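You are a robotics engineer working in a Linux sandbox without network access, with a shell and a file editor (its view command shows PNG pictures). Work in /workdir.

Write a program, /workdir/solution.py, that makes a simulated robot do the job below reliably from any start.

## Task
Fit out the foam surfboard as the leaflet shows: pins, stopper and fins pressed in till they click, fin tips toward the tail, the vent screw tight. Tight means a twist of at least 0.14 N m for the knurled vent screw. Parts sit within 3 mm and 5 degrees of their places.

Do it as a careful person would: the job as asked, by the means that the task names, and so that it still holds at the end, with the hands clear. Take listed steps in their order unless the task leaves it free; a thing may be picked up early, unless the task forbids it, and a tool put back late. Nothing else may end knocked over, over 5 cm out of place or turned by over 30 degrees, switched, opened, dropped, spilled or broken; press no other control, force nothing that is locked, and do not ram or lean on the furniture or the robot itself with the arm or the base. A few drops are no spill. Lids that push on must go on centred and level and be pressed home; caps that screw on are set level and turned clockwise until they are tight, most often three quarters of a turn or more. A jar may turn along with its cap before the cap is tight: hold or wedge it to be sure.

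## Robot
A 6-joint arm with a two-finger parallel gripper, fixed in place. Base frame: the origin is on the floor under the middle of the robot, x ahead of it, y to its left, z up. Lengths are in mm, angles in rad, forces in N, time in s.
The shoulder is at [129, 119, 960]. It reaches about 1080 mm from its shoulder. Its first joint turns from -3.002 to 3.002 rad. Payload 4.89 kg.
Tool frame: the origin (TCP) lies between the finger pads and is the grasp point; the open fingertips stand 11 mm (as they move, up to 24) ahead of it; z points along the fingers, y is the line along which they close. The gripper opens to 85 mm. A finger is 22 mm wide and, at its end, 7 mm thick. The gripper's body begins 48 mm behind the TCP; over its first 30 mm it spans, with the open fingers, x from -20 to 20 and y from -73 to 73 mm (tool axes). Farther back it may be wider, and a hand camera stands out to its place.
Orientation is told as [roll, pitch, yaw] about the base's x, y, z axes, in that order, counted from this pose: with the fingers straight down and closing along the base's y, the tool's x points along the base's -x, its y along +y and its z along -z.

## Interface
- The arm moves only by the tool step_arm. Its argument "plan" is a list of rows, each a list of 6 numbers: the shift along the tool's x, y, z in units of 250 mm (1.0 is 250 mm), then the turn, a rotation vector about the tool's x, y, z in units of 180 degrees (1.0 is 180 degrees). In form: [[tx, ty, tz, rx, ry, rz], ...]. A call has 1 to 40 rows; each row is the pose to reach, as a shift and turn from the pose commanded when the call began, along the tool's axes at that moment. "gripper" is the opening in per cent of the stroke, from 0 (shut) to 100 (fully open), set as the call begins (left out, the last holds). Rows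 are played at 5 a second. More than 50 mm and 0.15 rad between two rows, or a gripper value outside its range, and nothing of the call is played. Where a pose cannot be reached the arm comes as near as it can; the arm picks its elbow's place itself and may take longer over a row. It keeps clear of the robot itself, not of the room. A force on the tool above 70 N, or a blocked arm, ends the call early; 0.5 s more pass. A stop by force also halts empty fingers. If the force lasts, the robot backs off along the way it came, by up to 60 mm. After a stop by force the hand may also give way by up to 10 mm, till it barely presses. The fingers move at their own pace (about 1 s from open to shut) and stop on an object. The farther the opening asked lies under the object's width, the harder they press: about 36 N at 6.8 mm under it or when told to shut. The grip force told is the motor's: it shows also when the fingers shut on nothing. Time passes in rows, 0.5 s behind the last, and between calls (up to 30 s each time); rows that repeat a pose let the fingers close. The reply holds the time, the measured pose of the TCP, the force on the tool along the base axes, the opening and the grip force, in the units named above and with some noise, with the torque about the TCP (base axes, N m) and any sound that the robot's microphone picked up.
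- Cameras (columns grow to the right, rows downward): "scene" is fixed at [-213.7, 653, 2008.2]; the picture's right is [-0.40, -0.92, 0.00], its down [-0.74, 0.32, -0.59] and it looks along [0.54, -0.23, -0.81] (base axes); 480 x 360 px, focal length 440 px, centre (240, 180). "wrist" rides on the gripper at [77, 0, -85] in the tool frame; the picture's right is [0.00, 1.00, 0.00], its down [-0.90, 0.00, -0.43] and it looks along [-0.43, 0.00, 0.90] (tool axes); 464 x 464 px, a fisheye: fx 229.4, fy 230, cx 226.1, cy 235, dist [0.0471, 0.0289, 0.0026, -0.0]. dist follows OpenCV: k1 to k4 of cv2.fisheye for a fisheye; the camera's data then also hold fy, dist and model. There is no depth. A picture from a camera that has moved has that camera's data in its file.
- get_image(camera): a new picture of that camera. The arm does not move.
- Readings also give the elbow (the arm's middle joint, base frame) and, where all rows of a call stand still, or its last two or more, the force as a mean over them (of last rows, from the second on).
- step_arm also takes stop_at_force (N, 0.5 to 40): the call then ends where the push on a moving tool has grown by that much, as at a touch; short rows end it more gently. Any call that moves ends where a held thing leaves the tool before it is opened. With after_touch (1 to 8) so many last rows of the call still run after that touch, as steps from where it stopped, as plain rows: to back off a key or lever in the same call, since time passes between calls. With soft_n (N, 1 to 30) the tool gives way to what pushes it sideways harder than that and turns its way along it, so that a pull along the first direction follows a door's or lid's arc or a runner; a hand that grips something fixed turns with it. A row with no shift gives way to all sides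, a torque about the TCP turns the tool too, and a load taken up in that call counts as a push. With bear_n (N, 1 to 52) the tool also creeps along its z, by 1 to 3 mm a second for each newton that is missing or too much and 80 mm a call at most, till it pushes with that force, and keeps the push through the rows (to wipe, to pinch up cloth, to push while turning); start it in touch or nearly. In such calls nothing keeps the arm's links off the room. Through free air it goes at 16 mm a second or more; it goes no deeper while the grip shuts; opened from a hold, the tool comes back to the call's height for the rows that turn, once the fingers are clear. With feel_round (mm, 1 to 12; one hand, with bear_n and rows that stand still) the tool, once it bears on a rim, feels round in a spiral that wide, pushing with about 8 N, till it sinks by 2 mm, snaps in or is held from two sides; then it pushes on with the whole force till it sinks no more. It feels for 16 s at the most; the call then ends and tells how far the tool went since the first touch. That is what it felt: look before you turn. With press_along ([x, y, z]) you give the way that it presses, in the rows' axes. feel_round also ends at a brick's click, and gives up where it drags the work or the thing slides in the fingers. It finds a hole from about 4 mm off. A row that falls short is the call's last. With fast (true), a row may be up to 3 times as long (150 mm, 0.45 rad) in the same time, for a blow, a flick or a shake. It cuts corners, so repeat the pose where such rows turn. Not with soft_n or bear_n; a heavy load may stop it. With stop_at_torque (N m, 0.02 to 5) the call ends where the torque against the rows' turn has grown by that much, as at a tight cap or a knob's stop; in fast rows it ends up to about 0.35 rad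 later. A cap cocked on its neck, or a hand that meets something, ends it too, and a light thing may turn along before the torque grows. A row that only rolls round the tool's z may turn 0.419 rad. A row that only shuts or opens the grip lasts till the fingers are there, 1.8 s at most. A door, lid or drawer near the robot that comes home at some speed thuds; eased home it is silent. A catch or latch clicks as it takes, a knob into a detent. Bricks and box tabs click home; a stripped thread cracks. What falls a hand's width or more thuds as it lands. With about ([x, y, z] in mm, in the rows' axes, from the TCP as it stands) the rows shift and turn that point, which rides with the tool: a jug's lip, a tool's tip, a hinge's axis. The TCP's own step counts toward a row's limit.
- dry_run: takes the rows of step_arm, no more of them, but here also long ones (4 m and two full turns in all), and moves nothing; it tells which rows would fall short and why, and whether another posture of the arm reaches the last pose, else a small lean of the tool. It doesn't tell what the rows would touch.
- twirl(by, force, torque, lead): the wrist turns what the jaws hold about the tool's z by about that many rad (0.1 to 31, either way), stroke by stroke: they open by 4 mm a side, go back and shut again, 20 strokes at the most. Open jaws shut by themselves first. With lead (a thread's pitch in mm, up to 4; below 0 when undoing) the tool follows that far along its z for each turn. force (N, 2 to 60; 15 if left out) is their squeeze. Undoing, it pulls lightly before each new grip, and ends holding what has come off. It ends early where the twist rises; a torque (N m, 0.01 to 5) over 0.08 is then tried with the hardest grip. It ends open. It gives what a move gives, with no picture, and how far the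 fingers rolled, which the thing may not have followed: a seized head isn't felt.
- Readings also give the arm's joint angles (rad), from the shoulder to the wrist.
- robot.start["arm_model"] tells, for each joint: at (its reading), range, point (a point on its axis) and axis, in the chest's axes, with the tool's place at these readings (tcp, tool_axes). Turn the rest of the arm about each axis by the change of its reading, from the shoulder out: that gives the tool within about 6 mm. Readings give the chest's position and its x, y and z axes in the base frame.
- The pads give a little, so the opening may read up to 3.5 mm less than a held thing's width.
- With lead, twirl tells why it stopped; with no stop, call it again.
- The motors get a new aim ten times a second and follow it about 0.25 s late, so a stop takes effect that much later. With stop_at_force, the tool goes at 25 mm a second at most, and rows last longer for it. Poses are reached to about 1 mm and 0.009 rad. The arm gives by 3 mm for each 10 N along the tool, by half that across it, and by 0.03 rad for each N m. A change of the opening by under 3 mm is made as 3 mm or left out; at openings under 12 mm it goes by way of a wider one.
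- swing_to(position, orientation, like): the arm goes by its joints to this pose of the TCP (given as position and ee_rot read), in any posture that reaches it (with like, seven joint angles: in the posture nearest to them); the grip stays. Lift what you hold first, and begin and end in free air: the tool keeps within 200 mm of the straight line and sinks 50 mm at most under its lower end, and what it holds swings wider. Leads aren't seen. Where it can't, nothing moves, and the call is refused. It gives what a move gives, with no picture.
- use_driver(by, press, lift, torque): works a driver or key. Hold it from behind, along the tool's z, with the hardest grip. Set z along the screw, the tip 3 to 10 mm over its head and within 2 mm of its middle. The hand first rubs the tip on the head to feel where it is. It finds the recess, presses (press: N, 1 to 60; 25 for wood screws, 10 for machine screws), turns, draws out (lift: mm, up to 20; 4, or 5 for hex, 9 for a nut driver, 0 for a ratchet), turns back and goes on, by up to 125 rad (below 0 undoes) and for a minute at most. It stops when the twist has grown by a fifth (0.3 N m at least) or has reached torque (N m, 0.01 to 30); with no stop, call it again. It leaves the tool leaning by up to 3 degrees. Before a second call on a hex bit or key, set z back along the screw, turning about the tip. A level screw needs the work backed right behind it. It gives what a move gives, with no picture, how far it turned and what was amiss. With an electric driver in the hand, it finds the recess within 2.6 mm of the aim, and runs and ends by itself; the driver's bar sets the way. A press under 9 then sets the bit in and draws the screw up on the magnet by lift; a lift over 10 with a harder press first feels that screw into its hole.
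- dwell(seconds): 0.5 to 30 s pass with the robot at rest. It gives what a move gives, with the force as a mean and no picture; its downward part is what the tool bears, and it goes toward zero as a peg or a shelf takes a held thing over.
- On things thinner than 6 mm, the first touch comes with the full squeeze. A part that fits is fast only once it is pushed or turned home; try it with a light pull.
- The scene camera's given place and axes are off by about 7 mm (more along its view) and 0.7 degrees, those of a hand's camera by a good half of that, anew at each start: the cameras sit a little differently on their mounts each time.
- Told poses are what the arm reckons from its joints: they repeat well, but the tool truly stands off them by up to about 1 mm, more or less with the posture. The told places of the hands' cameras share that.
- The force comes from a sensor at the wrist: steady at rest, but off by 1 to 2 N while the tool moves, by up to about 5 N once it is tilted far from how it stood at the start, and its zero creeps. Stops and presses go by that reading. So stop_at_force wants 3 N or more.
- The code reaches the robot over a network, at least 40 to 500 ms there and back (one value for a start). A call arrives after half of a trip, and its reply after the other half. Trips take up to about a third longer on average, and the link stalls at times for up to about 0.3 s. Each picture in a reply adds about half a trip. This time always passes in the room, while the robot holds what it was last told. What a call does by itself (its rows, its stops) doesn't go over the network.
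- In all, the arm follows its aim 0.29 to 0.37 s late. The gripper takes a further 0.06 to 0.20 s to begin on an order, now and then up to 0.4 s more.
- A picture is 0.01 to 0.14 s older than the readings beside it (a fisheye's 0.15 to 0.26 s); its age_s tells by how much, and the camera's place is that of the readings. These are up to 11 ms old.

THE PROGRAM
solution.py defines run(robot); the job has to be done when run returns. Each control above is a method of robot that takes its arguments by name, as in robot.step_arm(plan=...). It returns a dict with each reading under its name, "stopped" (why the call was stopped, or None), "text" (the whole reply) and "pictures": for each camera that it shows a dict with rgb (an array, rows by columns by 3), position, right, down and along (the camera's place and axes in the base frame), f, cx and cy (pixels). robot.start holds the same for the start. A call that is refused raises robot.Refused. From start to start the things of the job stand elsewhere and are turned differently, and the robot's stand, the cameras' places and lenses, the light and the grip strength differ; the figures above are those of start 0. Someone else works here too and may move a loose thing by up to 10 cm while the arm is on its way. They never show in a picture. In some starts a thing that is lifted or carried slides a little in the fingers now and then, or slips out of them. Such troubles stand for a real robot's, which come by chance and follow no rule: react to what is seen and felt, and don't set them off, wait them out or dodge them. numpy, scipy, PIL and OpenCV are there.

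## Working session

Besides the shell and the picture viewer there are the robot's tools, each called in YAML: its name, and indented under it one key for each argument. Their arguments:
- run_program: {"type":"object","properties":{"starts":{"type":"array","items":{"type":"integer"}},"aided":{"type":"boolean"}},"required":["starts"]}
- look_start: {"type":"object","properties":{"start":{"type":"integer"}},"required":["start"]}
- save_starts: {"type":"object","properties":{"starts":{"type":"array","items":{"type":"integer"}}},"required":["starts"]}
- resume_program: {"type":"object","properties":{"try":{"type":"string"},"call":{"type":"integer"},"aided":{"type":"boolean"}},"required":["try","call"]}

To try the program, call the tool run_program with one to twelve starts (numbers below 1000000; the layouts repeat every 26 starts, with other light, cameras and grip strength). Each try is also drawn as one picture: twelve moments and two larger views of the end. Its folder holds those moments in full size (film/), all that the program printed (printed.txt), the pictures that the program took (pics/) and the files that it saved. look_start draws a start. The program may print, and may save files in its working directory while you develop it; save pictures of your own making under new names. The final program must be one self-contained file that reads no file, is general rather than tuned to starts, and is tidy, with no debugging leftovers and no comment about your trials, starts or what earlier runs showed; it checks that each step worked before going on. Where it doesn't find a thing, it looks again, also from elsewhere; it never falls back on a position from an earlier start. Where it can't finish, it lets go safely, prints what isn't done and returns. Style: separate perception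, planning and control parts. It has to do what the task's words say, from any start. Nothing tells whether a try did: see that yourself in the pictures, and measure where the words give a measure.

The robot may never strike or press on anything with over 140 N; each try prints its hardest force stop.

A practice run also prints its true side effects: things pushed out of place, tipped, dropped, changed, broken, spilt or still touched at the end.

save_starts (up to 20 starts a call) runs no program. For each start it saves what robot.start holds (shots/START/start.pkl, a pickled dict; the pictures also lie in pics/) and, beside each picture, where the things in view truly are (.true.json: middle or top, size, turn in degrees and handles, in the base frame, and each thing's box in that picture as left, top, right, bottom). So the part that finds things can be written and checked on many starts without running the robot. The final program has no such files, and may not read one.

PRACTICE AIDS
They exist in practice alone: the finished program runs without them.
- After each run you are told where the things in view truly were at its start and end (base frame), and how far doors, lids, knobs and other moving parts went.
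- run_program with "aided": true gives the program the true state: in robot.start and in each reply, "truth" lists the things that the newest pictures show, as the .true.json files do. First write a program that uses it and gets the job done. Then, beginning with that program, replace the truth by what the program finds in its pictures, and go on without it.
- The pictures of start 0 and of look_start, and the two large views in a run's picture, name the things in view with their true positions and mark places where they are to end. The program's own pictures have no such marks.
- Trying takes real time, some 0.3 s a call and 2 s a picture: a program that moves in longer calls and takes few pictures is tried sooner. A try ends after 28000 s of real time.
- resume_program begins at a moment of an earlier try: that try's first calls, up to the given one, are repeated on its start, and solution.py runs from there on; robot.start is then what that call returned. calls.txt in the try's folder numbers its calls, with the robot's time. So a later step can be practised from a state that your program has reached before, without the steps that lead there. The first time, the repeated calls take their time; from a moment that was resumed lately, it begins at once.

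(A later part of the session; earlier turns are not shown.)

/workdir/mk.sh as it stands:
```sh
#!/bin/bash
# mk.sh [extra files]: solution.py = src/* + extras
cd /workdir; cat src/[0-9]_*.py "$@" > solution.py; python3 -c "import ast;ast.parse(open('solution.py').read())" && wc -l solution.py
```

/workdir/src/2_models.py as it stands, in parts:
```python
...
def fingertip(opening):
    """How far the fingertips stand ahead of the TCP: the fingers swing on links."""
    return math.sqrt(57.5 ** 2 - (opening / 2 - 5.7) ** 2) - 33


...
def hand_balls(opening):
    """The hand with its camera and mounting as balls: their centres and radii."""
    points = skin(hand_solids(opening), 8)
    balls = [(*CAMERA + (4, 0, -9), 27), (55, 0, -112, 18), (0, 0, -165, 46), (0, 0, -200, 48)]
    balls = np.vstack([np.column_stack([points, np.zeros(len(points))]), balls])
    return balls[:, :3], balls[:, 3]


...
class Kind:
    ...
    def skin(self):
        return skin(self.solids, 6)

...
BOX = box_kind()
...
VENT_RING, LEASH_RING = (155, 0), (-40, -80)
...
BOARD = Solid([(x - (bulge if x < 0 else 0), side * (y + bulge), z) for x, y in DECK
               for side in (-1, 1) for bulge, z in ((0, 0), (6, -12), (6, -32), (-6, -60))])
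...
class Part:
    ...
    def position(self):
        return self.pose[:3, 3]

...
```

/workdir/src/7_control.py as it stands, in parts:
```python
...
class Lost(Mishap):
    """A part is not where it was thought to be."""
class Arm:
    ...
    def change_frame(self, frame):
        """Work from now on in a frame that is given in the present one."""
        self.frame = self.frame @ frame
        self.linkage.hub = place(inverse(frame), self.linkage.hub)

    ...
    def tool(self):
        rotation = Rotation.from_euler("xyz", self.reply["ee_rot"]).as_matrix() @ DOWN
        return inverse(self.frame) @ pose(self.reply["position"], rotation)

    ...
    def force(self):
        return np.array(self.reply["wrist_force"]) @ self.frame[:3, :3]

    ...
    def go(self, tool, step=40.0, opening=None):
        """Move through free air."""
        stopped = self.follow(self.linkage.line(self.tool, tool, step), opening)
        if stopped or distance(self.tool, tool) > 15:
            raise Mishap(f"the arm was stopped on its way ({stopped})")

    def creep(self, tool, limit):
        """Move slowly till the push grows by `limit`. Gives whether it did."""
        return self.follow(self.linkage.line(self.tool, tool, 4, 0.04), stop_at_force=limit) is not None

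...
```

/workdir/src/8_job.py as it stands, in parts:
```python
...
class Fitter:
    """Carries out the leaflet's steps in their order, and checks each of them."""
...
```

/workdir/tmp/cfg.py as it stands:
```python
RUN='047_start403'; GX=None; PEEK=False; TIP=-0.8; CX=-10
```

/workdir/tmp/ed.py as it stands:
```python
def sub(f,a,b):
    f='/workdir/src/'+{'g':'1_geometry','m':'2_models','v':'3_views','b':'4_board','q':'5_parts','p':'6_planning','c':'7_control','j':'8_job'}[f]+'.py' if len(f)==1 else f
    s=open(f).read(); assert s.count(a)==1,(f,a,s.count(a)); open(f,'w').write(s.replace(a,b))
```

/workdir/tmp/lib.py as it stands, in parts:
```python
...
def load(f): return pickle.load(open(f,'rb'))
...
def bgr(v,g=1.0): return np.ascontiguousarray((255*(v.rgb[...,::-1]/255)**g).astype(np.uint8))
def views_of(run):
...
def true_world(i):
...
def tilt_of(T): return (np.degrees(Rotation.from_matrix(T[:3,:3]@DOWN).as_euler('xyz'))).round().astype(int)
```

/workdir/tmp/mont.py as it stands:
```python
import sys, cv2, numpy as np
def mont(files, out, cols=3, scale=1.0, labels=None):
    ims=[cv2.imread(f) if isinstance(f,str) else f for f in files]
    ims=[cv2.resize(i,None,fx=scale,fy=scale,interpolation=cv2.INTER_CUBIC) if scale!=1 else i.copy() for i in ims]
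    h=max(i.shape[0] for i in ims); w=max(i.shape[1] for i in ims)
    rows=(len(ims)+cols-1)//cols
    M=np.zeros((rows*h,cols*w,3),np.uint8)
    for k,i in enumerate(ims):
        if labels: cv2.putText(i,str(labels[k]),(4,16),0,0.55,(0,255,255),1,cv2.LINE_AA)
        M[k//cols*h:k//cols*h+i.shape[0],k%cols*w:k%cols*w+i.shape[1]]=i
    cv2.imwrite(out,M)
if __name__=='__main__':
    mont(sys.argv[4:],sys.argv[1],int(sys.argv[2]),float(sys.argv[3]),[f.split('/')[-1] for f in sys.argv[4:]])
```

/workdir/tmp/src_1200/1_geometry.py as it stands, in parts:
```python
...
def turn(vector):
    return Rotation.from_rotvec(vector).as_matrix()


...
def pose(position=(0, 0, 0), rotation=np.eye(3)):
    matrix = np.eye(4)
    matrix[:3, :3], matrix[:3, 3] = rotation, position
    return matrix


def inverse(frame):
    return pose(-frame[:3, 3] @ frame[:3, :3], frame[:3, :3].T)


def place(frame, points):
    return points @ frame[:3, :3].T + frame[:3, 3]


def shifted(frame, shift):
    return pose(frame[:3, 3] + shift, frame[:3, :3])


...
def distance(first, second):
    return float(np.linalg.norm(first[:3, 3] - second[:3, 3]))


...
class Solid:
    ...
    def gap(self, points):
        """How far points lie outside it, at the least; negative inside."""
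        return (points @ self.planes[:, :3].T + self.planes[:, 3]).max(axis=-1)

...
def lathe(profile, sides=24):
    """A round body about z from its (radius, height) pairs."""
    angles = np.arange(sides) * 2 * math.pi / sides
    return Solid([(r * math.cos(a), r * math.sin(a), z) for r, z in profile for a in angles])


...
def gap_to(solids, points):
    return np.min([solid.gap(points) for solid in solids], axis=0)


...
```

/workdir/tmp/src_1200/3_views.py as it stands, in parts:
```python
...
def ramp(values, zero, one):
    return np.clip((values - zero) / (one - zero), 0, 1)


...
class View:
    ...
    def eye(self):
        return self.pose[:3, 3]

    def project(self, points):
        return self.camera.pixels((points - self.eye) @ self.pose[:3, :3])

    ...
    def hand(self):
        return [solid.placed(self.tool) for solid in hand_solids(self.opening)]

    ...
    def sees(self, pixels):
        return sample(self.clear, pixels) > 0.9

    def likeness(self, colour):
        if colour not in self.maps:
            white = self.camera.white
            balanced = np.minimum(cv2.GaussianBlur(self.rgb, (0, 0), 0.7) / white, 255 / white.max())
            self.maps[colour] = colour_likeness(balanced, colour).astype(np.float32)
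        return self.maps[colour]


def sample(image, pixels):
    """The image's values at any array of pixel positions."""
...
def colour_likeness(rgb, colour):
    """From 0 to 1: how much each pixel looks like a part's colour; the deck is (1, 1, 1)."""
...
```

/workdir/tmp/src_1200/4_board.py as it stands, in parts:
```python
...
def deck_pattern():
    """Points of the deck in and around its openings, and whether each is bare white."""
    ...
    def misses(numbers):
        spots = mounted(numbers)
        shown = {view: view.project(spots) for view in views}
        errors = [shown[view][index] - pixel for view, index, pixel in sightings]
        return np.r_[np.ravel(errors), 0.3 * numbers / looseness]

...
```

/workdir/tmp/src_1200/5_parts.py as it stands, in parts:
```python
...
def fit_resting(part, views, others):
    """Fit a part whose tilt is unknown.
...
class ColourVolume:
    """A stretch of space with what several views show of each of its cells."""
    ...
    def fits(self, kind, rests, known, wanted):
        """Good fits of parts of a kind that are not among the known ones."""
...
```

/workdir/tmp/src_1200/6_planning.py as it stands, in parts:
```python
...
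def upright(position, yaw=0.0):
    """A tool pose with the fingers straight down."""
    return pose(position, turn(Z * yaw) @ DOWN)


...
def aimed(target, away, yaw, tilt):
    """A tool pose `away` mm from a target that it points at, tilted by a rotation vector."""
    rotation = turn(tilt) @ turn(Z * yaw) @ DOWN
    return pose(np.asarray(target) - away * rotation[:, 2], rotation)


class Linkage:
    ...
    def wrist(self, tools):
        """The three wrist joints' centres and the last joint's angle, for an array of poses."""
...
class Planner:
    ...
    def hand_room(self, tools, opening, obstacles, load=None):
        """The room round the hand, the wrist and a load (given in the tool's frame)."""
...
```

```bash
cd /workdir/tmp && cat p1.py | head -30; cat > ex2.py <<'EOF'
from lib import *
V=views_of('055_start421'); last=V[25].meta; print('white',last['white'])
C=[v for v in V if 'measure_board' in v.meta['tag']][-8:]
for v in C:
    v.told=inverse(last['frame'])@v.meta['frame']@v.told; v.tool=inverse(last['frame'])@v.meta['frame']@v.tool; v.pose=v.told@last['mount']
pts,bare=deck_pattern()
col=np.vstack([sample(v.rgb,v.project(pts[bare]))[v.sees(v.project(pts[bare]))] for v in C])
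print(len(col),[(p,np.percentile(col.max(1),p).round()) for p in (1,3,5,10,20)]); print(np.median(col[col.max(1)<245]/col[col.max(1)<245][:,2:],axis=0))
S=[i for i,v in enumerate(V) if 'survey' in v.meta['tag']]; print(S)
pl=true_world(0); P=[p for p in pl.parts if p.kind is not BOX]
for w in (last['white'],np.array([376,341,316.]),np.array([1.2,1.1,1])*316,np.array([1.3,1.15,1])*300):
    for v in V: v.camera.white=w.astype(np.float32); v.maps={}
    out=[]
    for p in P[::1]:
        vs=[V[i] for i in S if (V[i].eye[1]>0)==(p.position[1]>0)]
        out.append(round(fit_resting(Part(p.kind,p.pose),vs,[BOARD]+[s for q in P if q is not p for s in q.solids]).quality,2))
    b=Part(BOX,pose((-43.8,198.7,-74.6),turn(Z*0.15)))
    out.append(round(fit_resting(b,V[39:41],[BOARD]).quality,2))
    vol=ColourVolume(V[46:50],np.array([60-190,310-170,-100]),(60+150,310+170,60),4,[BOARD],pl.floors)
    print(w.round(),out,[(round(f.quality,2),f.pose[:3,3].round()) for f in vol.fits(BOX,BOX.rests,[],1)])
EOF
python3 ex2.py
```

```text
from lib import *
for r in RUNS:
    V=rewhite(views_of(r)); P=all_true(V); V=V[-24:]; out=[]; t=time.time()
    vols=[ColourVolume(views,np.array(lo),hi,4,[BOARD],[]) for views,lo,hi in ((V[:4],(-130,150,-100),(210,470,40)),(V[4:8],(-130,-470,-100),(210,-150,40)))]
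    for k,n in ((BOX,3),(SIDE_FIN,2),(CENTRE_FIN,1),(PIN,6),(VENT,1),(STOPPER,1)):
        fits=[f for vol in vols for f in vol.fits(k,k.rests[:1],[],n)]
        T=[p for p in P if p.kind is k]
        good=[max([f.quality for f in fits if distance(f.pose,q.pose)<4],default=0) for q in T]
        bad=[(round(f.quality,2),f.pose[:3,3].round()) for f in fits if not any(overlap(Part(k,f.pose),q) for q in T)]
        out.append('%s %.2f%s'%(k.colour,min(good),bad or ''))
    print(r,'%.0fs'%(time.time()-t),' | '.join(out))
white [254.74834 255.01376 254.34375]
311 [(1, np.float32(252.0)), (3, np.float32(253.0)), (5, np.float32(253.0)), (10, np.float32(254.0)), (20, np.float32(254.0))]
[nan nan nan]
[13, 14, 15, 16, 17, 18, 19, 20]
[255. 255. 254.] [0.93, 0.99, 0.91, 0.98, 0.97, 1.0, 0.89, 1.0, 0.77, 0.78, 0.57, 0.61] [(0.99, array([119., 121.,  -3.]))]
[376. 341. 316.] [0.9, 0.95, 0.83, 0.94, 0.87, 0.99, 0.89, 1.0, 0.69, 0.68, 0.47, 0.89] [(1.0, array([ -8., 286., -75.]))]
[379. 348. 316.] [0.91, 0.96, 0.85, 0.95, 0.9, 0.99, 0.89, 1.0, 0.72, 0.74, 0.49, 0.89] [(1.0, array([ -8., 286., -75.]))]
[390. 345. 300.] [0.9, 0.95, 0.83, 0.94, 0.87, 0.99, 0.89, 1.0, 0.7, 0.75, 0.47, 0.88] [(0.99, array([ -8., 286., -75.]))]
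numpy/_core/fromnumeric.py:3860: RuntimeWarning: Mean of empty slice.
  return _methods._mean(a, axis=axis, dtype=dtype,
numpy/_core/_methods.py:136: RuntimeWarning: invalid value encountered in divide
  ret = um.true_divide(
```

```bash
cd /workdir/tmp && sed -i 's/^for w in .*/for w in (np.array([341,341,341.]),np.array([360,341,330.]),np.array([376,341,316.])):/' ex2.py && cat >> ex2.py <<'EOF'
v=V[S[4]]; v2=V[S[6]]
mont([bgr(v),np.dstack([v.likeness('black'),v.likeness('teal'),v.likeness('orange')]).__mul__(255).astype(np.uint8),np.dstack([v2.likeness('black'),v2.likeness('teal'),v2.likeness('orange')]).__mul__(255).astype(np.uint8)],'/workdir/tmp/m1.png',3,1.0,range(3))
EOF
python3 ex2.py 2>/dev/null| tail -3
```

```text
[341. 341. 341.] [0.93, 0.99, 0.9, 0.97, 0.96, 1.0, 0.88, 1.0, 0.77, 0.78, 0.57, 0.86] [(0.99, array([ -8., 286., -75.]))]
[360. 341. 330.] [0.91, 0.96, 0.85, 0.95, 0.91, 0.99, 0.9, 1.0, 0.77, 0.76, 0.5, 0.88] [(1.0, array([ -8., 286., -75.]))]
[376. 341. 316.] [0.9, 0.95, 0.83, 0.94, 0.87, 0.99, 0.89, 1.0, 0.69, 0.68, 0.47, 0.89] [(1.0, array([ -8., 286., -75.]))]
```

View /workdir/tmp/m1.png

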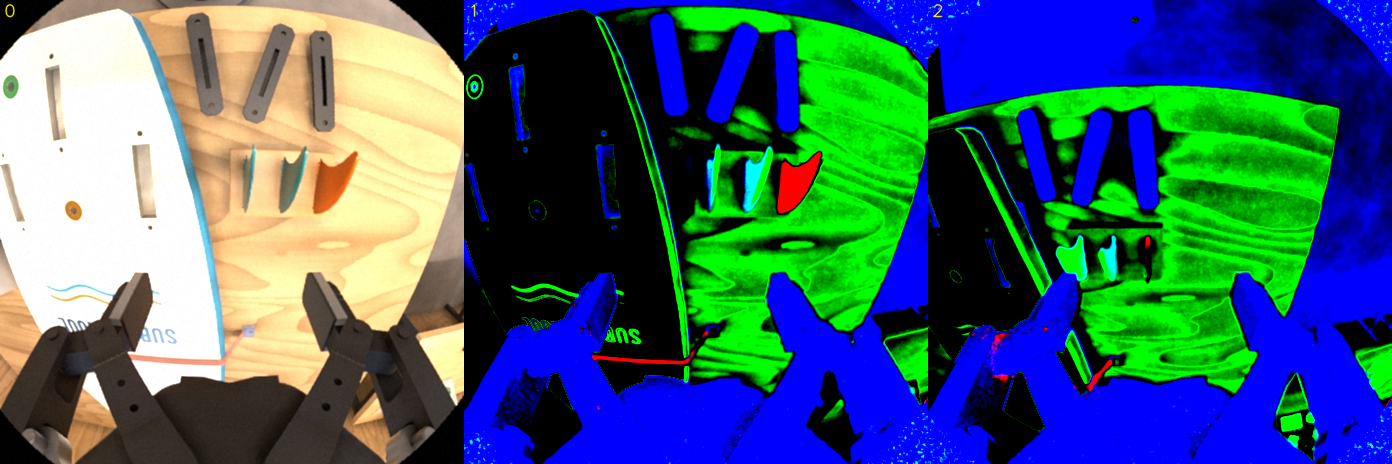

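```bash
cd /workdir/tmp && cat > ex3.py <<'EOF'
import glob,pickle,numpy as np,os
R=[]
for f in glob.glob('/workdir/shots/*/start.pkl'):
    s=pickle.load(open(f,'rb')); w=s['pictures']['wrist']['rgb']; c=s['pictures']['scene']['rgb']
    R.append((np.percentile(w[...,1],90),int(f.split('/')[-2]),(w[...,1]>250).mean().round(2),np.median(w[380:440,200:260],axis=(0,1)).astype(int).tolist(),int(np.percentile(c[...,1],90))))
R.sort(); print(len(R)); print(np.percentile([r[0] for r in R],[5,25,50,75,95]))
for r in R[:6]+R[-10:]: print(r)
EOF
python3 ex3.py
```

```text
106
[125.5  158.   179.   197.   238.25]
(np.float64(112.0), 0, np.float64(0.0), [20, 15, 11], 164)
(np.float64(113.0), 319, np.float64(0.0), [24, 18, 15], 138)
(np.float64(122.0), 371, np.float64(0.0), [24, 20, 18], 134)
(np.float64(123.0), 332, np.float64(0.02), [27, 21, 18], 167)
(np.float64(123.0), 334, np.float64(0.0), [23, 17, 14], 165)
(np.float64(125.0), 338, np.float64(0.02), [30, 23, 16], 174)
(np.float64(231.0), 345, np.float64(0.1), [40, 32, 29], 177)
(np.float64(232.0), 309, np.float64(0.04), [30, 26, 25], 196)
(np.float64(234.0), 23, np.float64(0.0), [33, 25, 20], 218)
(np.float64(236.0), 301, np.float64(0.02), [38, 30, 24], 213)
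(np.float64(239.0), 352, np.float64(0.05), [28, 20, 11], 166)
(np.float64(240.0), 340, np.float64(0.05), [27, 18, 14], 129)
(np.float64(240.0), 344, np.float64(0.02), [42, 35, 33], 214)
(np.float64(247.0), 320, np.float64(0.07), [41, 33, 27], 206)
(np.float64(249.0), 361, np.float64(0.09), [41, 34, 30], 196)
(np.float64(255.0), 333, np.float64(0.14), [45, 41, 39], 230)
```

```bash
cd /workdir/tmp && python3 - <<'EOF'
import glob,pickle,numpy as np,cv2
R=[]
for f in glob.glob('/workdir/shots/*/start.pkl'):
    s=pickle.load(open(f,'rb')); w=s['pictures']['wrist']['rgb']
    R.append((round(float(w[370:450,180:270,1].mean()),1),int(f.split('/')[-2])))
for d in glob.glob('/workdir/runs/0[345][0-9]_start*'):
    F=glob.glob(d+'/pics/000_wrist.png')
    if F and int(d.split('/')[-1][:3]) in (39,40,46,47,55): R.append((round(float(cv2.imread(F[0])[370:450,180:270,1].mean()),1),'r'+d.split('start')[-1]))
R.sort(key=lambda r:r[0]); print(len(R),R[:12],R[len(R)//2],R[-14:])
EOF
```

```text
158 [(14.4, 0), (17.1, 343), (18.9, 'r418'), (19.3, 'r208'), (20.5, 352), (20.6, 327), (20.8, 'r213'), (21.0, 370), (21.8, 354), (22.9, 378), (23.5, 'r204'), (24.3, 371)] (46.9, 'r200') [(80.5, 344), (82.5, 361), (82.6, 368), (83.3, 'r207'), (85.7, 321), (85.7, 'r321'), (91.6, 'r203'), (91.9, 18), (96.9, 'r408'), (103.6, 317), (106.5, 377), (117.5, 347), (118.5, 'r413'), (127.8, 'r214')]
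```

```bash
cd /workdir && python3 - <<'EOF'
import sys; sys.path.insert(0,'/workdir/tmp')
from ed import sub
sub('b','''    """The colour of the bare deck; its hue is taken where the picture is not burnt out."""
    points, bare = deck_pattern()
    colours = []
    for view in views:
        pixels = view.project(points[bare])
        colours.append(sample(view.rgb, pixels)[view.sees(pixels)])
    colours = np.vstack(colours)
    peaks = colours.max(axis=1)
    sound = colours[peaks <= max(245, np.percentile(peaks, 10))]
    return (np.median(sound / sound[:, 2:], axis=0) * np.median(colours[:, 2])).astype(np.float32)
''','''    """The colour of the bare deck.

    Its hue is taken where the picture is not burnt out, and it is no darker than the leash ring implies.
    """
    def colours_at(points):
        shown = [(view, view.project(points)) for view in views]
        return np.vstack([sample(view.rgb, pixels)[view.sees(pixels)] for view, pixels in shown])

    points, bare = deck_pattern()
    deck = colours_at(points[bare])
    ring = colours_at(np.array([(*LEASH_RING, 0) + turn(Z * k * math.pi / 6) @ X * 12 for k in range(12)]))
    peaks = deck.max(axis=1)
    sound = deck[peaks <= max(245, np.percentile(peaks, 10))]
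    white = np.median(sound / sound[:, 2:], axis=0) * np.median(deck[:, 2])
    return (white * max(1, np.median(ring[:, 1]) / LEASH_RING_SHADE / white[1])).astype(np.float32)
''')
sub('m','''VENT_RING, LEASH_RING = (155, 0), (-40, -80)
''','''VENT_RING, LEASH_RING = (155, 0), (-40, -80)
LEASH_RING_SHADE = 0.54     # its brightness in green light, as a share of the deck's
''')
sub('v','''            white = self.camera.white
            balanced = np.minimum(cv2.GaussianBlur(self.rgb, (0, 0), 0.7) / white, 255 / white.max())
            self.maps[colour] = colour_likeness(balanced, colour).astype(np.float32)
''','''            white, smooth = self.camera.white, cv2.GaussianBlur(self.rgb, (0, 0), 0.7)
            likeness = colour_likeness(np.minimum(smooth / white, 255 / white.max()), colour)
            if colour in ("green", "teal"):
                likeness *= ramp(smooth[..., 0], 235, 215)  # wood takes on these hues where its red is burnt out
            self.maps[colour] = likeness.astype(np.float32)
''')
EOF
cd tmp; sed -i 's/^for w in .*/for w in (deck_white(C),):/' ex2.py; python3 ex2.py 2>/dev/null| tail -1; cd ..; sed -n '401,409p;434,442p' runs/055_start413/log.txt | cut -c1-220; grep -n "^look" runs/055_start413/log.txt | awk -F: '$1>393 && $1<440' | cut -c1-40 | tr '\n' ';'
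```

```text
[322. 322. 321.] [0.93, 0.99, 0.9, 0.97, 0.96, 1.0, 0.88, 1.0, 0.77, 0.83, 0.57, 0.85] [(0.99, array([ -8., 286., -75.]))]
> move stick tilt [-46.0, 15.0] yaw72 -> [-21.0, -36.0] yaw-30 at [56.0, -122.0, 8.0] w18  0s
 #410 step_arm 17 {'gripper': 37.6} t 521.0 p [  19.5 -267.8   27.1] F [-0.3, 0.3, 1.0] T [0.03, -0.01, -0.06] w 31.9 
 #411 step_arm 1  t 522.0 p [  20.1 -268.3   -6.8] F [-0.3, 0.3, 1.2] T [0.07, 0.0, -0.04] w 31.9 
look 84 take < g < advance < fill
 #414 step_arm 6 {'stop_at_force': 6} t 525.0 p [  20.4 -268.5  -17.3] F [-0.1, -0.1, 1.7] T [0.05, 0.03, -0.03] w 31.9 stopped in row 6: the force on the tool changed by as much as was asked; 
!! take Lost('the fingers met something beside the pin')
 #415 step_arm 1 {'gripper': 52.8} t 526.3 p [  20.3 -268.   -17.3] F [-0.2, 0.3, 1.2] T [0.03, 0.01, -0.04] w 44.8 mean force: [0.11, 0.0, 1.23]
 #416 step_arm 3 {'stop_at_force': 12} t 527.7 p [  19.8 -268.2   -5.4] F [-0.4, 0.3, 0.4] T [-0.05, -0.03, 0.0] w 44.8 
 #417 step_arm 12 {'stop_at_force': 12} t 530.9 p [  20.1 -267.3   39.7] F [-0.4, 0.2, 0.4] T [0.0, -0.03, -0.04] w 44.8 
> move stick tilt [-46.0, 16.0] yaw71 -> [-21.0, -36.0] yaw-30 at [56.0, -122.0, 8.0] w18  0s
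 #446 step_arm 17 {'gripper': 37.6} t 567.2 p [  19.7 -267.3   27.9] F [0.2, 0.4, 0.7] T [0.0, 0.02, -0.06] w 31.9 
 #447 step_arm 1  t 568.1 p [  20.3 -268.3   -6.8] F [0.1, -0.1, 0.9] T [0.06, 0.03, -0.04] w 31.9 
look 93 take < g < advance < fill
 #450 step_arm 6 {'stop_at_force': 6} t 571.1 p [  20.1 -268.9  -17.9] F [-0.2, -0.1, 2.0] T [0.09, 0.06, 0.0] w 31.9 stopped in row 5: the force on the tool changed by as much as was asked; 
!! take Lost('the fingers met something beside the pin')
 #451 step_arm 1 {'gripper': 52.8} t 572.4 p [  20.  -269.   -17.4] F [0.7, -1.1, 3.2] T [0.24, 0.14, -0.01] w 44.8 mean force: [0.3, -0.84, 3.02]
 #452 step_arm 3 {'stop_at_force': 12} t 573.8 p [  19.8 -268.8   -6.1] F [0.0, 0.2, 0.6] T [0.0, -0.01, -0.06] w 44.8 
 #453 step_arm 12 {'stop_at_force': 12} t 576.9 p [  20.2 -268.9   39.6] F [-0.4, 0.2, 0.3] T [-0.03, -0.05, -0.02] w 44.8 
394:look 81 peek < close_views < examine;397:look 82 peek < close_views < examine;399:look 83 peek < close_views < examine;404:look 84 take < g < advance < fill;413:look 85 peek < scan < g < search;415:look 86 peek < scan < g < search;417:look 87 peek < scan < g < search;419:look 88 peek < scan < g < search;422:look 89 peek < close_views < examine;424:look 90 peek < close_views < examine;429:look 91 peek < close_views < examine;432:look 92 peek < close_views < examine;437:look 93 take < g < advance < fill;
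```

```bash
cd /workdir/tmp && cat > f413.py <<'EOF'
from lib import *
V=views_of('055_start413'); v=V[84]
pl=true_world(22)
T=shifted(v.tool,(0,0,-11))
pts,rad=hand_balls(32); B=place(T,pts)
for name,s in [('board',BOARD)]+[('floor%d'%i,f) for i,f in enumerate(pl.floors)]+[('unseen',u) for u in pl.unseen]:
    g=s.gap(B)-rad; i=g.argmin(); print(name,g[i].round(1),pts[i].round(),B[i].round())
for p in pl.parts:
    if p.kind.form=='plug':
        g=gap_to(p.solids,B)-rad; print(p.position,g.min().round(1),end='; ')
print(); print(T.round(2))
ims=[bgr(V[i],0.75) for i in (82,83,84)]
mont(ims,'/workdir/tmp/m1.png',3,1.0,range(3))
EOF
python3 f413.py; ls ../runs/055_start413/film; sed -n '412,416p' ../runs/055_start413/calls.txt
```

```text
board 17.2 [-39.   0. -91.] [  50. -179.   13.]
floor0 48.4 [-11. -23.  24.] [  38. -286.  -42.]
floor1 20.9 [-11. -23.  24.] [  38. -286.  -42.]
floor2 316.4 [   0.    0. -200.] [  69. -126.  114.]
unseen 103.5 [-12. -69. -76.] [ 107. -229.   23.]
unseen 292.9 [   0.    0. -200.] [  69. -126.  114.]
[ -50. -265.  -62.] 36.2; [ -50. -325.  -62.] 51.5; [   0. -265.  -62.] 7.5; [   0. -325.  -62.] 37.0; [  50. -265.  -62.] 16.2; [  50. -325.  -62.] 31.4; [ 105. -265.  -62.] 38.9; [ 105. -325.  -62.] 60.8; 
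[[-2.1000e-01 -9.5000e-01 -2.4000e-01  2.0010e+01]
 [-6.2000e-01  3.2000e-01 -7.1000e-01 -2.6826e+02]
 [ 7.5000e-01  0.0000e+00 -6.6000e-01 -1.7760e+01]
 [ 0.0000e+00  0.0000e+00  0.0000e+00  1.0000e+00]]
00_0s.png
01_33s.png
02_88s.png
03_126s.png
04_174s.png
05_243s.png
06_374s.png
07_521s.png
08_646s.png
09_760s.png
10_938s.png
11_1074s.png
412 523.1 s dwell
413 523.1 s get_image
414 525.0 s step_arm
415 526.3 s step_arm
416 527.7 s step_arm
```

View /workdir/tmp/m1.png

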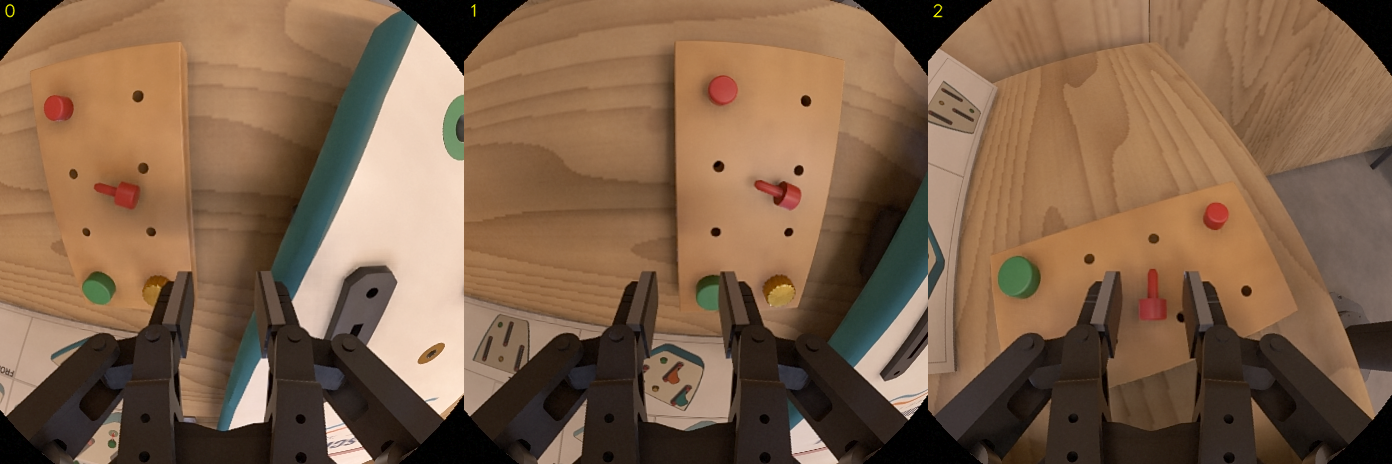

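```bash
cd /workdir/tmp && python3 - <<'EOF'
import cv2,numpy as np
from mont import mont
ims=[cv2.imread('/workdir/runs/055_start413/film/'+f) for f in ('07_521s.png','08_646s.png','09_760s.png','10_938s.png')]
print(ims[0].shape)
h,w=ims[0].shape[:2]
ims=[cv2.resize(i[0:int(h*0.6),int(w*0.45):int(w*0.95)],None,fx=2.6*480/w,fy=2.6*480/w,interpolation=cv2.INTER_CUBIC) for i in ims]
mont(ims,'/workdir/tmp/m1.png',2,1.0,range(4))
EOF
grep -A2 "take < g" ../runs/055_start413/log.txt | grep "stopped in" | tail -13 | cut -c30-130;  grep -A3 "take < g" ../runs/055_start413/log.txt | grep "52.8" | tail -13 | cut -c30-160
```

```text
(400, 640, 3)
rce': 6} t 525.0 p [  20.4 -268.5  -17.3] F [-0.1, -0.1, 1.7] T [0.05, 0.03, -0.03] w 31.9 stopped in
rce': 6} t 571.1 p [  20.1 -268.9  -17.9] F [-0.2, -0.1, 2.0] T [0.09, 0.06, 0.0] w 31.9 stopped in r
rce': 6} t 616.9 p [  20.6 -267.5  -16. ] F [-0.2, -0.6, 0.9] T [0.09, 0.0, 0.0] w 31.9 stopped in ro
rce': 6} t 662.8 p [  20.3 -268.3  -16.9] F [-0.3, -0.6, 1.7] T [0.14, 0.03, 0.01] w 31.9 stopped in 
rce': 6} t 708.6 p [  20.3 -268.1  -16.3] F [-0.9, -0.4, 1.1] T [0.08, -0.05, 0.04] w 31.9 stopped in
rce': 6} t 754.6 p [  20.5 -267.9  -17.1] F [-0.6, -0.7, 1.7] T [0.1, -0.02, 0.06] w 31.9 stopped in 
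rce': 6} t 798.4 p [  19.9 -267.6  -16.6] F [-1.1, -0.2, 1.0] T [0.05, -0.07, 0.06] w 31.9 stopped in
rce': 6} t 844.1 p [  20.5 -268.2  -17.2] F [-0.7, 0.0, 1.4] T [0.06, -0.02, 0.0] w 31.9 stopped in r
rce': 6} t 890.3 p [  20.6 -267.9  -17.1] F [-1.0, -0.2, 0.8] T [0.01, -0.09, 0.06] w 31.9 stopped in
rce': 6} t 935.3 p [  20.1 -268.   -16.9] F [-0.5, -0.1, 1.3] T [0.07, -0.02, 0.0] w 31.9 stopped in 
rce': 6} t 976.5 p [  16.4 -276.1  -30.6] F [-0.6, -0.4, 1.8] T [0.03, -0.08, 0.01] w 31.9 stopped in
rce': 6} t 1023.1 p [  18.9 -265.2  -14.9] F [-0.2, 0.3, 1.0] T [0.02, -0.02, -0.06] w 31.9 stopped i
rce': 6} t 1067.9 p [  19.9 -265.1  -15. ] F [-0.3, 0.2, 0.9] T [0.0, -0.02, -0.03] w 31.9 stopped in
52.8} t 526.3 p [  20.3 -268.   -17.3] F [-0.2, 0.3, 1.2] T [0.03, 0.01, -0.04] w 44.8 mean force: [0.11, 0.0, 1.23]
52.8} t 572.4 p [  20.  -269.   -17.4] F [0.7, -1.1, 3.2] T [0.24, 0.14, -0.01] w 44.8 mean force: [0.3, -0.84, 3.02]
52.8} t 618.3 p [  20.6 -267.5  -15.9] F [-0.5, -0.3, 0.8] T [0.07, -0.03, 0.02] w 44.8 mean force: [-0.24, -0.42, 0.87]
52.8} t 664.2 p [  20.3 -268.3  -16.7] F [-1.0, -0.1, 1.1] T [0.07, -0.05, 0.04] w 44.8 mean force: [-0.63, -0.25, 1.21]
52.8} t 709.7 p [  20.3 -268.1  -16.1] F [-0.8, -0.4, 0.8] T [0.07, -0.05, 0.05] w 44.8 mean force: [-0.77, -0.31, 1.11]
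52.8} t 756.0 p [  20.6 -268.1  -16.3] F [0.2, -0.3, 1.8] T [0.12, 0.04, -0.04] w 44.8 mean force: [-0.26, -0.65, 2.05]
52.8} t 799.5 p [  19.9 -267.6  -16.5] F [-1.1, 0.0, 1.0] T [0.03, -0.06, 0.05] w 44.8 mean force: [-1.0, -0.14, 1.0]
52.8} t 845.2 p [  20.4 -268.3  -17.1] F [0.0, -0.5, 1.9] T [0.09, 0.07, -0.01] w 44.8 mean force: [-0.21, -0.48, 1.9]
52.8} t 891.6 p [  20.6 -267.9  -16.9] F [-0.9, 0.0, 0.4] T [-0.01, -0.09, 0.05] w 44.8 mean force: [-0.76, -0.28, 0.74]
52.8} t 937.5 p [  20.2 -268.1  -16.7] F [-0.3, -0.7, 1.8] T [0.11, 0.03, 0.04] w 44.8 mean force: [-0.24, -0.82, 1.77]
52.8} t 1024.4 p [  19.  -265.1  -14.9] F [-0.5, 0.3, 0.7] T [0.0, -0.04, -0.03] w 44.8 mean force: [-0.43, 0.15, 0.94]
52.8} t 1069.2 p [  19.9 -265.1  -15. ] F [-0.5, 0.2, 0.7] T [-0.02, -0.04, -0.02] w 44.8 mean force: [-0.23, 0.35, 0.74]
```

View /workdir/tmp/m1.png

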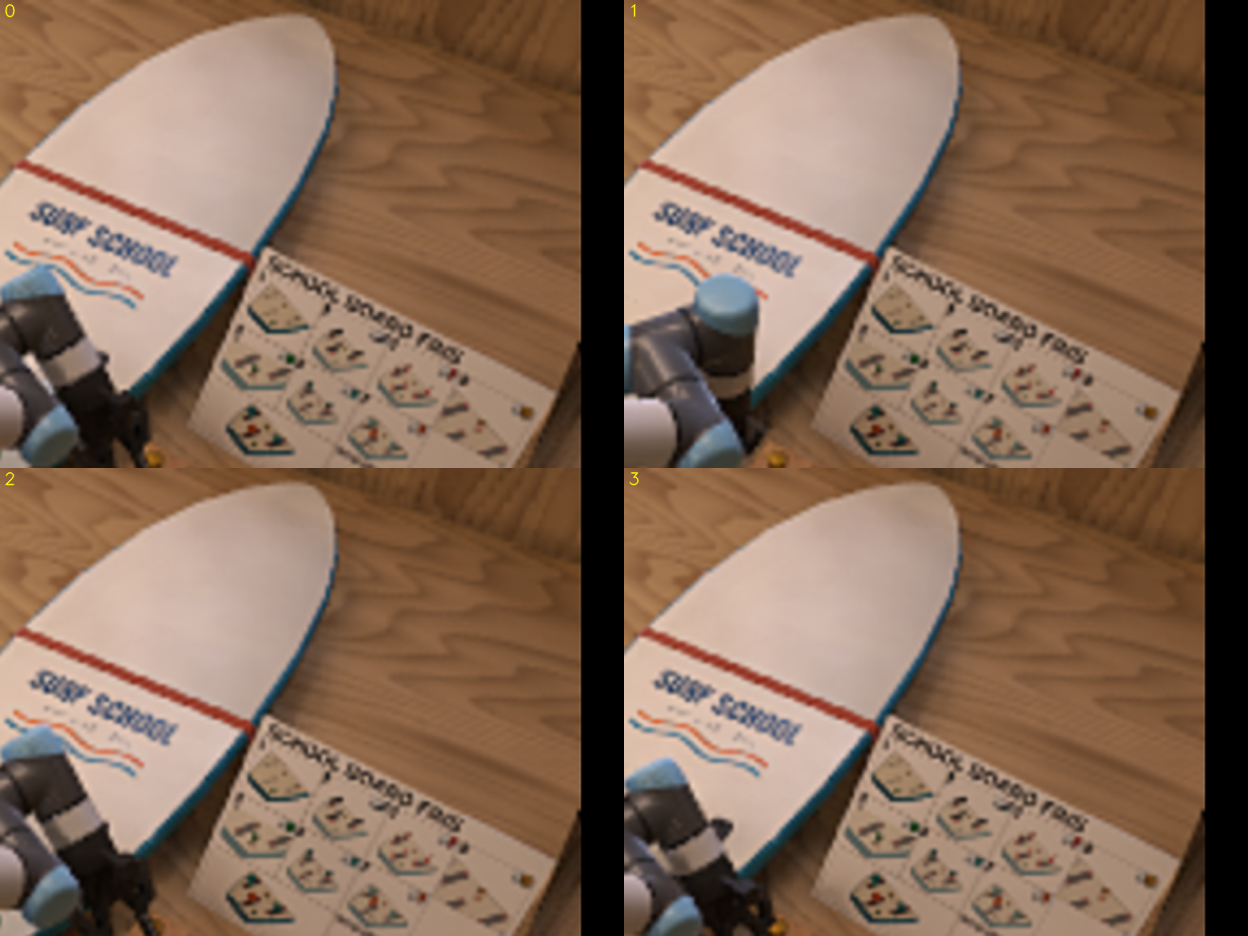

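```bash
cd /workdir/tmp && cat > f413.py <<'EOF'
from lib import *
import re
V=views_of('055_start413')
txt=open('/workdir/runs/055_start413/log.txt').read()
pl=true_world(22); sk=skin([BOARD],3); sk=sk[(sk[:,1]<-100)&(sk[:,0]<200)]
for n,p in re.findall(r'look (\d+) take <.*\n.*? p \[(.*?)\].*stopped in',txt):
    v=V[int(n)]; T=pose(np.array(p.split(),float),v.tool[:3,:3])
    pts,rad=hand_balls(32); B=place(T,pts); g=BOARD.gap(B)-rad; i=g.argmin()
    loc=place(inverse(T),sk); r=np.hypot(loc[:,0],loc[:,1]); j=r.argmin()
    print(n,tilt_of(T),'gap',g[i].round(1),pts[i].round(),'axis',r[j].round(1),loc[j].round(),'floor',min((f.gap(B)-rad).min() for f in pl.floors).round(1),'wrist',pl.linkage.wrist(T[None])[0][0][:,2].round())
EOF
python3 f413.py; grep -n "move stick\|move lay" ../runs/055_start413/log.txt | tail -8 | cut -c1-120; cat ../dev/drop.py | head -40
```

```text
84 [ 0 49 71] gap 17.5 [-39.   0. -91.] axis 57.4 [-57.   5. -92.] floor 21.3 wrist [142. 131. 131.]
93 [ 0 49 71] gap 17.7 [-39.   0. -98.] axis 57.6 [-57.   5. -92.] floor 20.8 wrist [142. 131. 131.]
102 [ 0 49 71] gap 16.9 [-39.   0. -91.] axis 57.2 [-57.   5. -90.] floor 22.7 wrist [142. 131. 131.]
111 [ 0 49 71] gap 17.4 [-39.   0. -91.] axis 57.3 [-57.   5. -91.] floor 21.8 wrist [142. 131. 131.]
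120 [ 0 49 71] gap 18.1 [-39.   0. -91.] axis 58.4 [-58.   5. -90.] floor 22.3 wrist [144. 133. 133.]
129 [ 0 49 71] gap 17.2 [-39.   0. -91.] axis 57.3 [-57.   5. -91.] floor 21.6 wrist [143. 131. 131.]
138 [ 0 49 72] gap 17.1 [-39.   0. -91.] axis 57.2 [-57.   4. -91.] floor 22.1 wrist [142. 131. 131.]
147 [ 0 49 72] gap 17.6 [-39.   0. -91.] axis 57.5 [-57.   4. -91.] floor 21.4 wrist [143. 130. 130.]
156 [ 0 49 71] gap 17.4 [-39.   0. -91.] axis 57.5 [-57.   5. -91.] floor 21.5 wrist [143. 132. 132.]
165 [ 0 49 72] gap 17.5 [-39.   0. -91.] axis 57.5 [-57.   4. -91.] floor 21.7 wrist [143. 131. 131.]
183 [ 0 49 72] gap 16.0 [-39.   0. -91.] axis 57.0 [-57.   1. -88.] floor 23.8 wrist [144. 131. 131.]
192 [ 0 49 72] gap 15.9 [-39.   0. -91.] axis 57.0 [-57.   2. -88.] floor 23.6 wrist [145. 132. 132.]
652:> move stick tilt [-46.0, 15.0] yaw71 -> [-21.0, -36.0] yaw-30 at [56.0, -122.0, 8.0] w18  0s
659:> move stick tilt [-46.0, 16.0] yaw71 -> [-21.0, -36.0] yaw-30 at [56.0, -122.0, 8.0] w18  0s
684:> move stick tilt [-46.0, 16.0] yaw71 -> [-21.0, -36.0] yaw-30 at [56.0, -122.0, 8.0] w18  0s
689:> move stick tilt [-46.0, 15.0] yaw72 -> [-21.0, -36.0] yaw-30 at [56.0, -122.0, 8.0] w18  0s
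747:> move stick tilt [-46.0, 15.0] yaw72 -> [-21.0, -36.0] yaw-30 at [56.0, -122.0, 8.0] w18  0s
753:> move stick tilt [-46.0, 15.0] yaw72 -> [-21.0, -36.0] yaw-30 at [56.0, -122.0, 8.0] w18  0s
779:> move stick tilt [-46.0, 15.0] yaw72 -> [-21.0, -36.0] yaw-30 at [56.0, -122.0, 8.0] w18  0s
785:> move stick tilt [-46.0, 15.0] yaw72 -> [-21.0, -36.0] yaw-30 at [56.0, -122.0, 8.0] w18  0s
# forced drops (development only): DROPS = how often each seat's part is dropped, ORDER = seats to fill
_travel=Hand.travel; _fill=Fitter.fill; LEFT=[0]; RNG=[None]
def travel(self,goal,opening=None):
    if self.load is not None and LEFT[0]>0 and distance(goal,self.arm.tool)>60:
        LEFT[0]-=1; arm=self.arm
        route=self.planner.route(arm.tool,goal,arm.opening,self.load); arm.go(route[0],25)
        rows=[t for a,b in zip(route[:-2],route[1:-1]) for t in arm.linkage.line(a,b,25)]
        k=max(1,min(len(rows),int(len(rows)*RNG[0].uniform(*SPAN)))); arm.follow(rows[:k])
        L('DROP at',arm.tool[:3,3].round())
        try: arm.follow(rows[k:k+3] or rows[-1:],opening=opening_for(arm.opening))
        except Lost: pass
        arm.grip(0)
        raise Lost('dropped on purpose')
    return _travel(self,goal,opening)
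Hand.travel=travel
def work(self):
    self.scout.find_board(); self.scout.survey()
    RNG[0]=np.random.default_rng(SEED+int(self.hand.arm.robot.start["pictures"]["wrist"]["rgb"].sum()))
    for i in ORDER:
        LEFT[0]=DROPS.get(i,0)
        if self.scout.kinds.count(self.seats[i].kind)<=sum(s.part is not None and s.kind is self.seats[i].kind for s in self.seats): continue
        try: self.fill(self.seats[i])
        except (Unfinished,Mishap) as e:
            print('FAILED',self.seats[i].name,e); L('FAILED',e)
            if i<3: return
            if self.hand.load is not None: self.hand.make_safe()
            k=self.seats[i].kind; bad=[p for p in self.planner.parts if p.kind is k and not p.stands]
            for p in bad:
                self.planner.parts.remove(p); self.planner.unseen+=p.solids
            for k,n in self.scout.missing().items():
                for _ in range(n): self.scout.kinds.remove(k)
Fitter.work=work
```

```bash
cd /workdir && cat > dev/probe2.py <<'EOF'

def work(self):
    m=pickle.load(open('/workdir/runs/%s/views.pkl'%RUN,'rb'))[40]; A=self.hand.arm
    A.change_frame(m['frame']); A.go(shifted(A.tool,Z*120)); A.go(upright((50,-170,80)),opening=0)
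    for x,y in ((50,-168),(50,-176),(50,-184),(50,-192),(50,-200),(0,-165),(0,-175),(100,-192),(100,-200)):
        A.go(upright((x,y,50))); hit=A.creep(upright((x,y,-5)),4)
        print('tip',x,y,hit,(A.tool[:3,3]-Z*fingertip(0)).round(1),A.force.round(1)); A.go(upright((x,y,50)))
    sk=skin([BOARD],3); sk=sk[(np.abs(sk[:,1])>100)&(sk[:,0]<350)]
    A.go(upright((50,-170,150))); A.go(upright((230,200,150)))
    for tilt,yaw,y in ((0.85,-1.5,300),(0.85,-1.5,325),(0.85,-1.5,275),(0.85,-0.75,300)):
        T=aimed((250,y,70),0,yaw,X*tilt); A.go(shifted(T,Z*40),opening=32); A.go(T); hit=A.creep(shifted(T,-Z*112),4)
        T=A.tool; pts,rad=hand_balls(32); g=BOARD.gap(place(T,pts))-rad; i=g.argmin()
        loc=place(inverse(T),sk); r=np.hypot(loc[:,0],loc[:,1]); j=r.argmin()
        print(hit,T[:3,3].round(),'gap',g[i].round(1),pts[i].round(),'axis',r[j].round(1),loc[j].round(),A.force.round(1),A.reply['torque'])
        A.go(shifted(T,Z*100))
Fitter.work=work
EOF
echo "RUN='055_start413'; GX=None; PEEK=False" > tmp/cfg.py; ./mk.sh dev/log.py dev/t1.py tmp/cfg.py dev/res.py dev/probe2.py
```

```text
2083 solution.py
```

resume_program:
  try: "055_start413"
  call: 413
  aided: true

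```text
start 413: the program ran to its end; ended at 630 s after 50 calls; force stops 0; side effects: none; picture: runs/056_start413/film.png
truly, at the start (base frame, mm): fin box middle [411.0, 520.0, 752.0], turned -40.0 degrees; fin box middle [370.0, 575.0, 752.0], turned -47.0 degrees; fin box middle [266.0, 663.0, 752.0], turned -54.0 degrees; push pin middle [733.0, 174.0, 765.0], turned -45.0 degrees; push pin middle [775.0, 132.0, 765.0], turned -45.0 degrees; push pin middle [768.0, 209.0, 765.0], turned -45.0 degrees; push pin middle [810.0, 167.0, 765.0], turned -45.0 degrees; push pin middle [803.0, 245.0, 765.0], turned -45.0 degrees; push pin middle [846.0, 202.0, 765.0], turned -45.0 degrees; knurled vent screw middle [842.0, 284.0, 769.0], turned -45.0 degrees; leash stopper middle [885.0, 241.0, 768.0], turned -45.0 degrees; centre fin middle [404.0, 757.0, 810.0], turned -45.0 degrees; side fin middle [446.0, 715.0, 805.0], turned -45.0 degrees; side fin middle [489.0, 672.0, 805.0], turned -45.0 degrees
truly, at the end (base frame, mm): fin box middle [752.0, 395.0, 826.0], turned -45.0 degrees; fin box middle [580.0, 397.0, 826.0], turned -45.0 degrees; fin box middle [579.0, 568.0, 826.0], turned -45.0 degrees; push pin middle [535.0, 351.0, 835.0], turned -45.0 degrees; push pin middle [775.0, 132.0, 765.0], turned -45.0 degrees; push pin middle [534.0, 523.0, 835.0], turned -45.0 degrees; push pin middle [792.0, 205.0, 777.0], turned 29.0 degrees; push pin middle [626.0, 442.0, 835.0], turned -45.0 degrees; knurled vent screw middle [842.0, 284.0, 769.0], turned -45.0 degrees; leash stopper middle [885.0, 241.0, 768.0], turned -45.0 degrees; centre fin middle [404.0, 757.0, 810.0], turned -45.0 degrees; side fin middle [446.0, 715.0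, 805.0], turned -45.0 degrees; side fin middle [489.0, 672.0, 805.0], turned -45.0 degrees
tip 50 -168 True [  50.5 -168.5   -0.4] [-1.1  0.2  1.2]
tip 50 -176 True [  50.  -175.8   -0.2] [0.1 0.  1. ]
tip 50 -184 True [  49.7 -184.    -6.3] [-0.3 -0.1  1. ]
tip 50 -192 False [  49.8 -191.7  -29.5] [-0.8 -0.1  0.6]
tip 50 -200 False [  50.5 -200.2  -28.4] [-0.8 -0.1  1. ]
tip 0 -165 True [   0.5 -164.5   -0.3] [-0.3 -0.4  1.1]
tip 0 -175 False [  -0.2 -175.1  -29.5] [-0.5 -0.1  0.3]
tip 100 -192 True [  99.9 -192.4   -0.5] [-0.4  0.1  1.2]
tip 100 -200 False [ 100.2 -200.1  -28.6] [-0.5 -0.1  0.7]
True [250. 300. -17.] gap 12.8 [-39.   0. -83.] axis 52.5 [-52.  -3. -84.] [-0.4 -1.1  0.7] [0.08, 0.0, 0.05]
True [250. 325. -39.] gap 11.8 [ -39.    0. -120.] axis 52.8 [ -53.   -5. -118.] [-0.6 -0.8  1.2] [0.04, -0.03, 0.02]
True [250. 275. -15.] gap 4.0 [-39.   0. -72.] axis 37.6 [-38.  -2. -64.] [-0.1 -0.6  1.4] [-0.01, 0.01, 0.11]
True [250. 300. -21.] gap -2.4 [-12. -65. -88.] axis 49.4 [-34. -36. -87.] [-0.6 -0.6  1.7] [0.01, -0.06, 0.06]
Not done: centre fin box, left fin box, right fin box, centre rear pin, centre front pin, left rear pin, left front pin, right rear pin, right front pin, vent screw, leash stopper, right fin, left fin, centre fin
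```

```bash
cd /workdir && cat tmp/mc.py | head -50 && cp -r src tmp/src_1300 && python3 - <<'EOF'
import sys; sys.path.insert(0,'/workdir/tmp')
from ed import sub
sub('m','''    body = lathe([(39, -72), (39, -150)], sides=12)
''','''    body = lathe([(49, -79), (49, -150)], sides=12)
''')
sub('m','''for bulge, z in ((0, 0), (6, -12), (6, -32), (-6, -60))])''','''for bulge, z in ((8, 0), (8, -32), (-6, -60))])''')
sub('p','''        self.bench, self.floors, self.unseen = None, [], []
''','''        self.bench, self.floors, self.unseen = None, [], []
        self.misses = []    # tool poses at which a grasp came to nothing
''')
sub('p','''    def open_grasps(self, part, grasps, run_in=0):
''','''    def keeps_missing(self, tool):
        """Whether grasps at about this pose have failed more than once."""
        return sum(distance(tool, miss) < 12 and np.abs(tool - miss)[:3, :3].max() < 0.25 for miss in self.misses) > 1

    def open_grasps(self, part, grasps, run_in=0):
''')
sub('p','''        grasps = [grasp for grasp in grasps
                  if not grasp.scrapes or self.hand_room([shifted(grasp.tool, -Z * 6)], grasp.width, others) > 1]
''','''        grasps = [grasp for grasp in grasps if not self.keeps_missing(grasp.tool) and (
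            not grasp.scrapes or self.hand_room([shifted(grasp.tool, -Z * 6)], grasp.width, others) > 1)]
''')
sub('c','''        if distance(arm.tool, tool) > 3.5:
            raise Lost(f"the fingers met something beside the {kind.name}")
''','''        if distance(arm.tool, tool) > 3.5:
            self.planner.misses.append(tool)
            raise Lost(f"the hand met something on its way to the {kind.name}")
''')
sub('c','''< grasp.width + 8:
''','''< grasp.width + 8:
            self.planner.misses.append(tool)
''')
EOF
```

```text
from lib import *
def scene(rng,layout,step):
    pl=true_world(layout); seats=leaflet()
    for i,seat in enumerate(seats[:step+1]):
        c=[p for p in pl.parts if p.kind is seat.kind and p not in [s.part for s in seats]]
        p=min(c,key=lambda p:distance(p.pose,seat.pose))
        if i<step: p.pose=seat.pose; seat.part=p
    k=p.kind; a=p.position.copy(); b=seat.pose[:3,3]
    for _ in range(200):
        sh=min(1,rng.uniform(0.05,1.25)); xy=(a+(b-a)*sh)[:2]+rng.normal(0,35 if k.form=='plug' else 25,2)
        if k.form=='plug': rest=k.rests[rng.choice([2,2,3])]; yaw=rng.uniform(-np.pi,np.pi)
        elif k.form=='fin': rest=k.rests[rng.choice([1,2])]; yaw=rng.normal(0,0.5)
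        else: rest=k.rests[rng.choice([0,1,2])]; yaw=rng.normal(0,0.4)+np.pi*rng.integers(2)
        R=turn(Z*yaw)@turn(rest); mid=np.r_[xy,0]+R@Z*k.height/2
        top=0 if BOARD.gap(np.r_[mid[:2],-1])<0 else pl.bench
        for f in pl.floors[1:]:
            lo,hi=f.bounds
            if top and (mid[:2]>lo[:2]).all() and (mid[:2]<hi[:2]).all(): top=hi[2]
        p.pose=pose((*xy,top-(k.corners@R[2]).min()),R)
        if xy[0]>-125 and pl.part_room(k,[p.pose],[(s,0) for s,_ in pl.obstacles(skip=p)])[0]>-0.3: return pl,p,seat
def settle(k,goal):
    if k.form=="fin": return shifted(goal,-Z*0.5)
    T=levelled(k,goal) if k.form!='box' else goal@pose(rotation=swing(turn(X*np.sign(goal[2,1])*(0 if lean(goal)<.6 else 1.22 if lean(goal)<2 else np.pi))[2],goal[2,:3]))
    T[2,3]-=place(T,k.corners)[:,2].min(); return T
def chain(pl,p,seat):
    out=[]
    for _ in range(5):
        m=pl.next_move(p,seat)
        if m is None: return False,out+['NONE']
        out.append('%s(%d>%d)'%(m.manner,np.degrees(np.arccos(min(1,-m.grasp.tool[2,2]))),np.degrees(np.arccos(min(1,-(m.goal@m.grasp.hold)[2,2])))))
        if m.manner=='fit': return True,out
        p.pose=settle(p.kind,m.goal) if m.manner=='lay' else shifted(m.goal,Z*(p.kind.depth-12)) if m.manner=='stick' else m.goal
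    return False,out
if __name__=='__main__':
    steps=eval(sys.argv[1]); seeds=eval(sys.argv[2]); good=0
    for seed in seeds:
        rng=np.random.default_rng(seed); lay=int(rng.integers(26)); step=int(rng.choice(steps))
        pl,p,seat=scene(rng,lay,step); d='%d L%d %s %s lean%d ax%d'%(seed,lay,seat.name,p.position.round().astype(int).tolist(),np.degrees(lean(p.pose)),np.degrees(math.atan2(p.pose[1,2],p.pose[0,2])))
        t=time.time(); ok,out=chain(pl,p,seat); good+=ok
        if not ok or len(sys.argv)>3: print(d,ok,' '.join(out),'%.0fs'%(time.time()-t),flush=True)
    print('good',good,'of',len(seeds))
```

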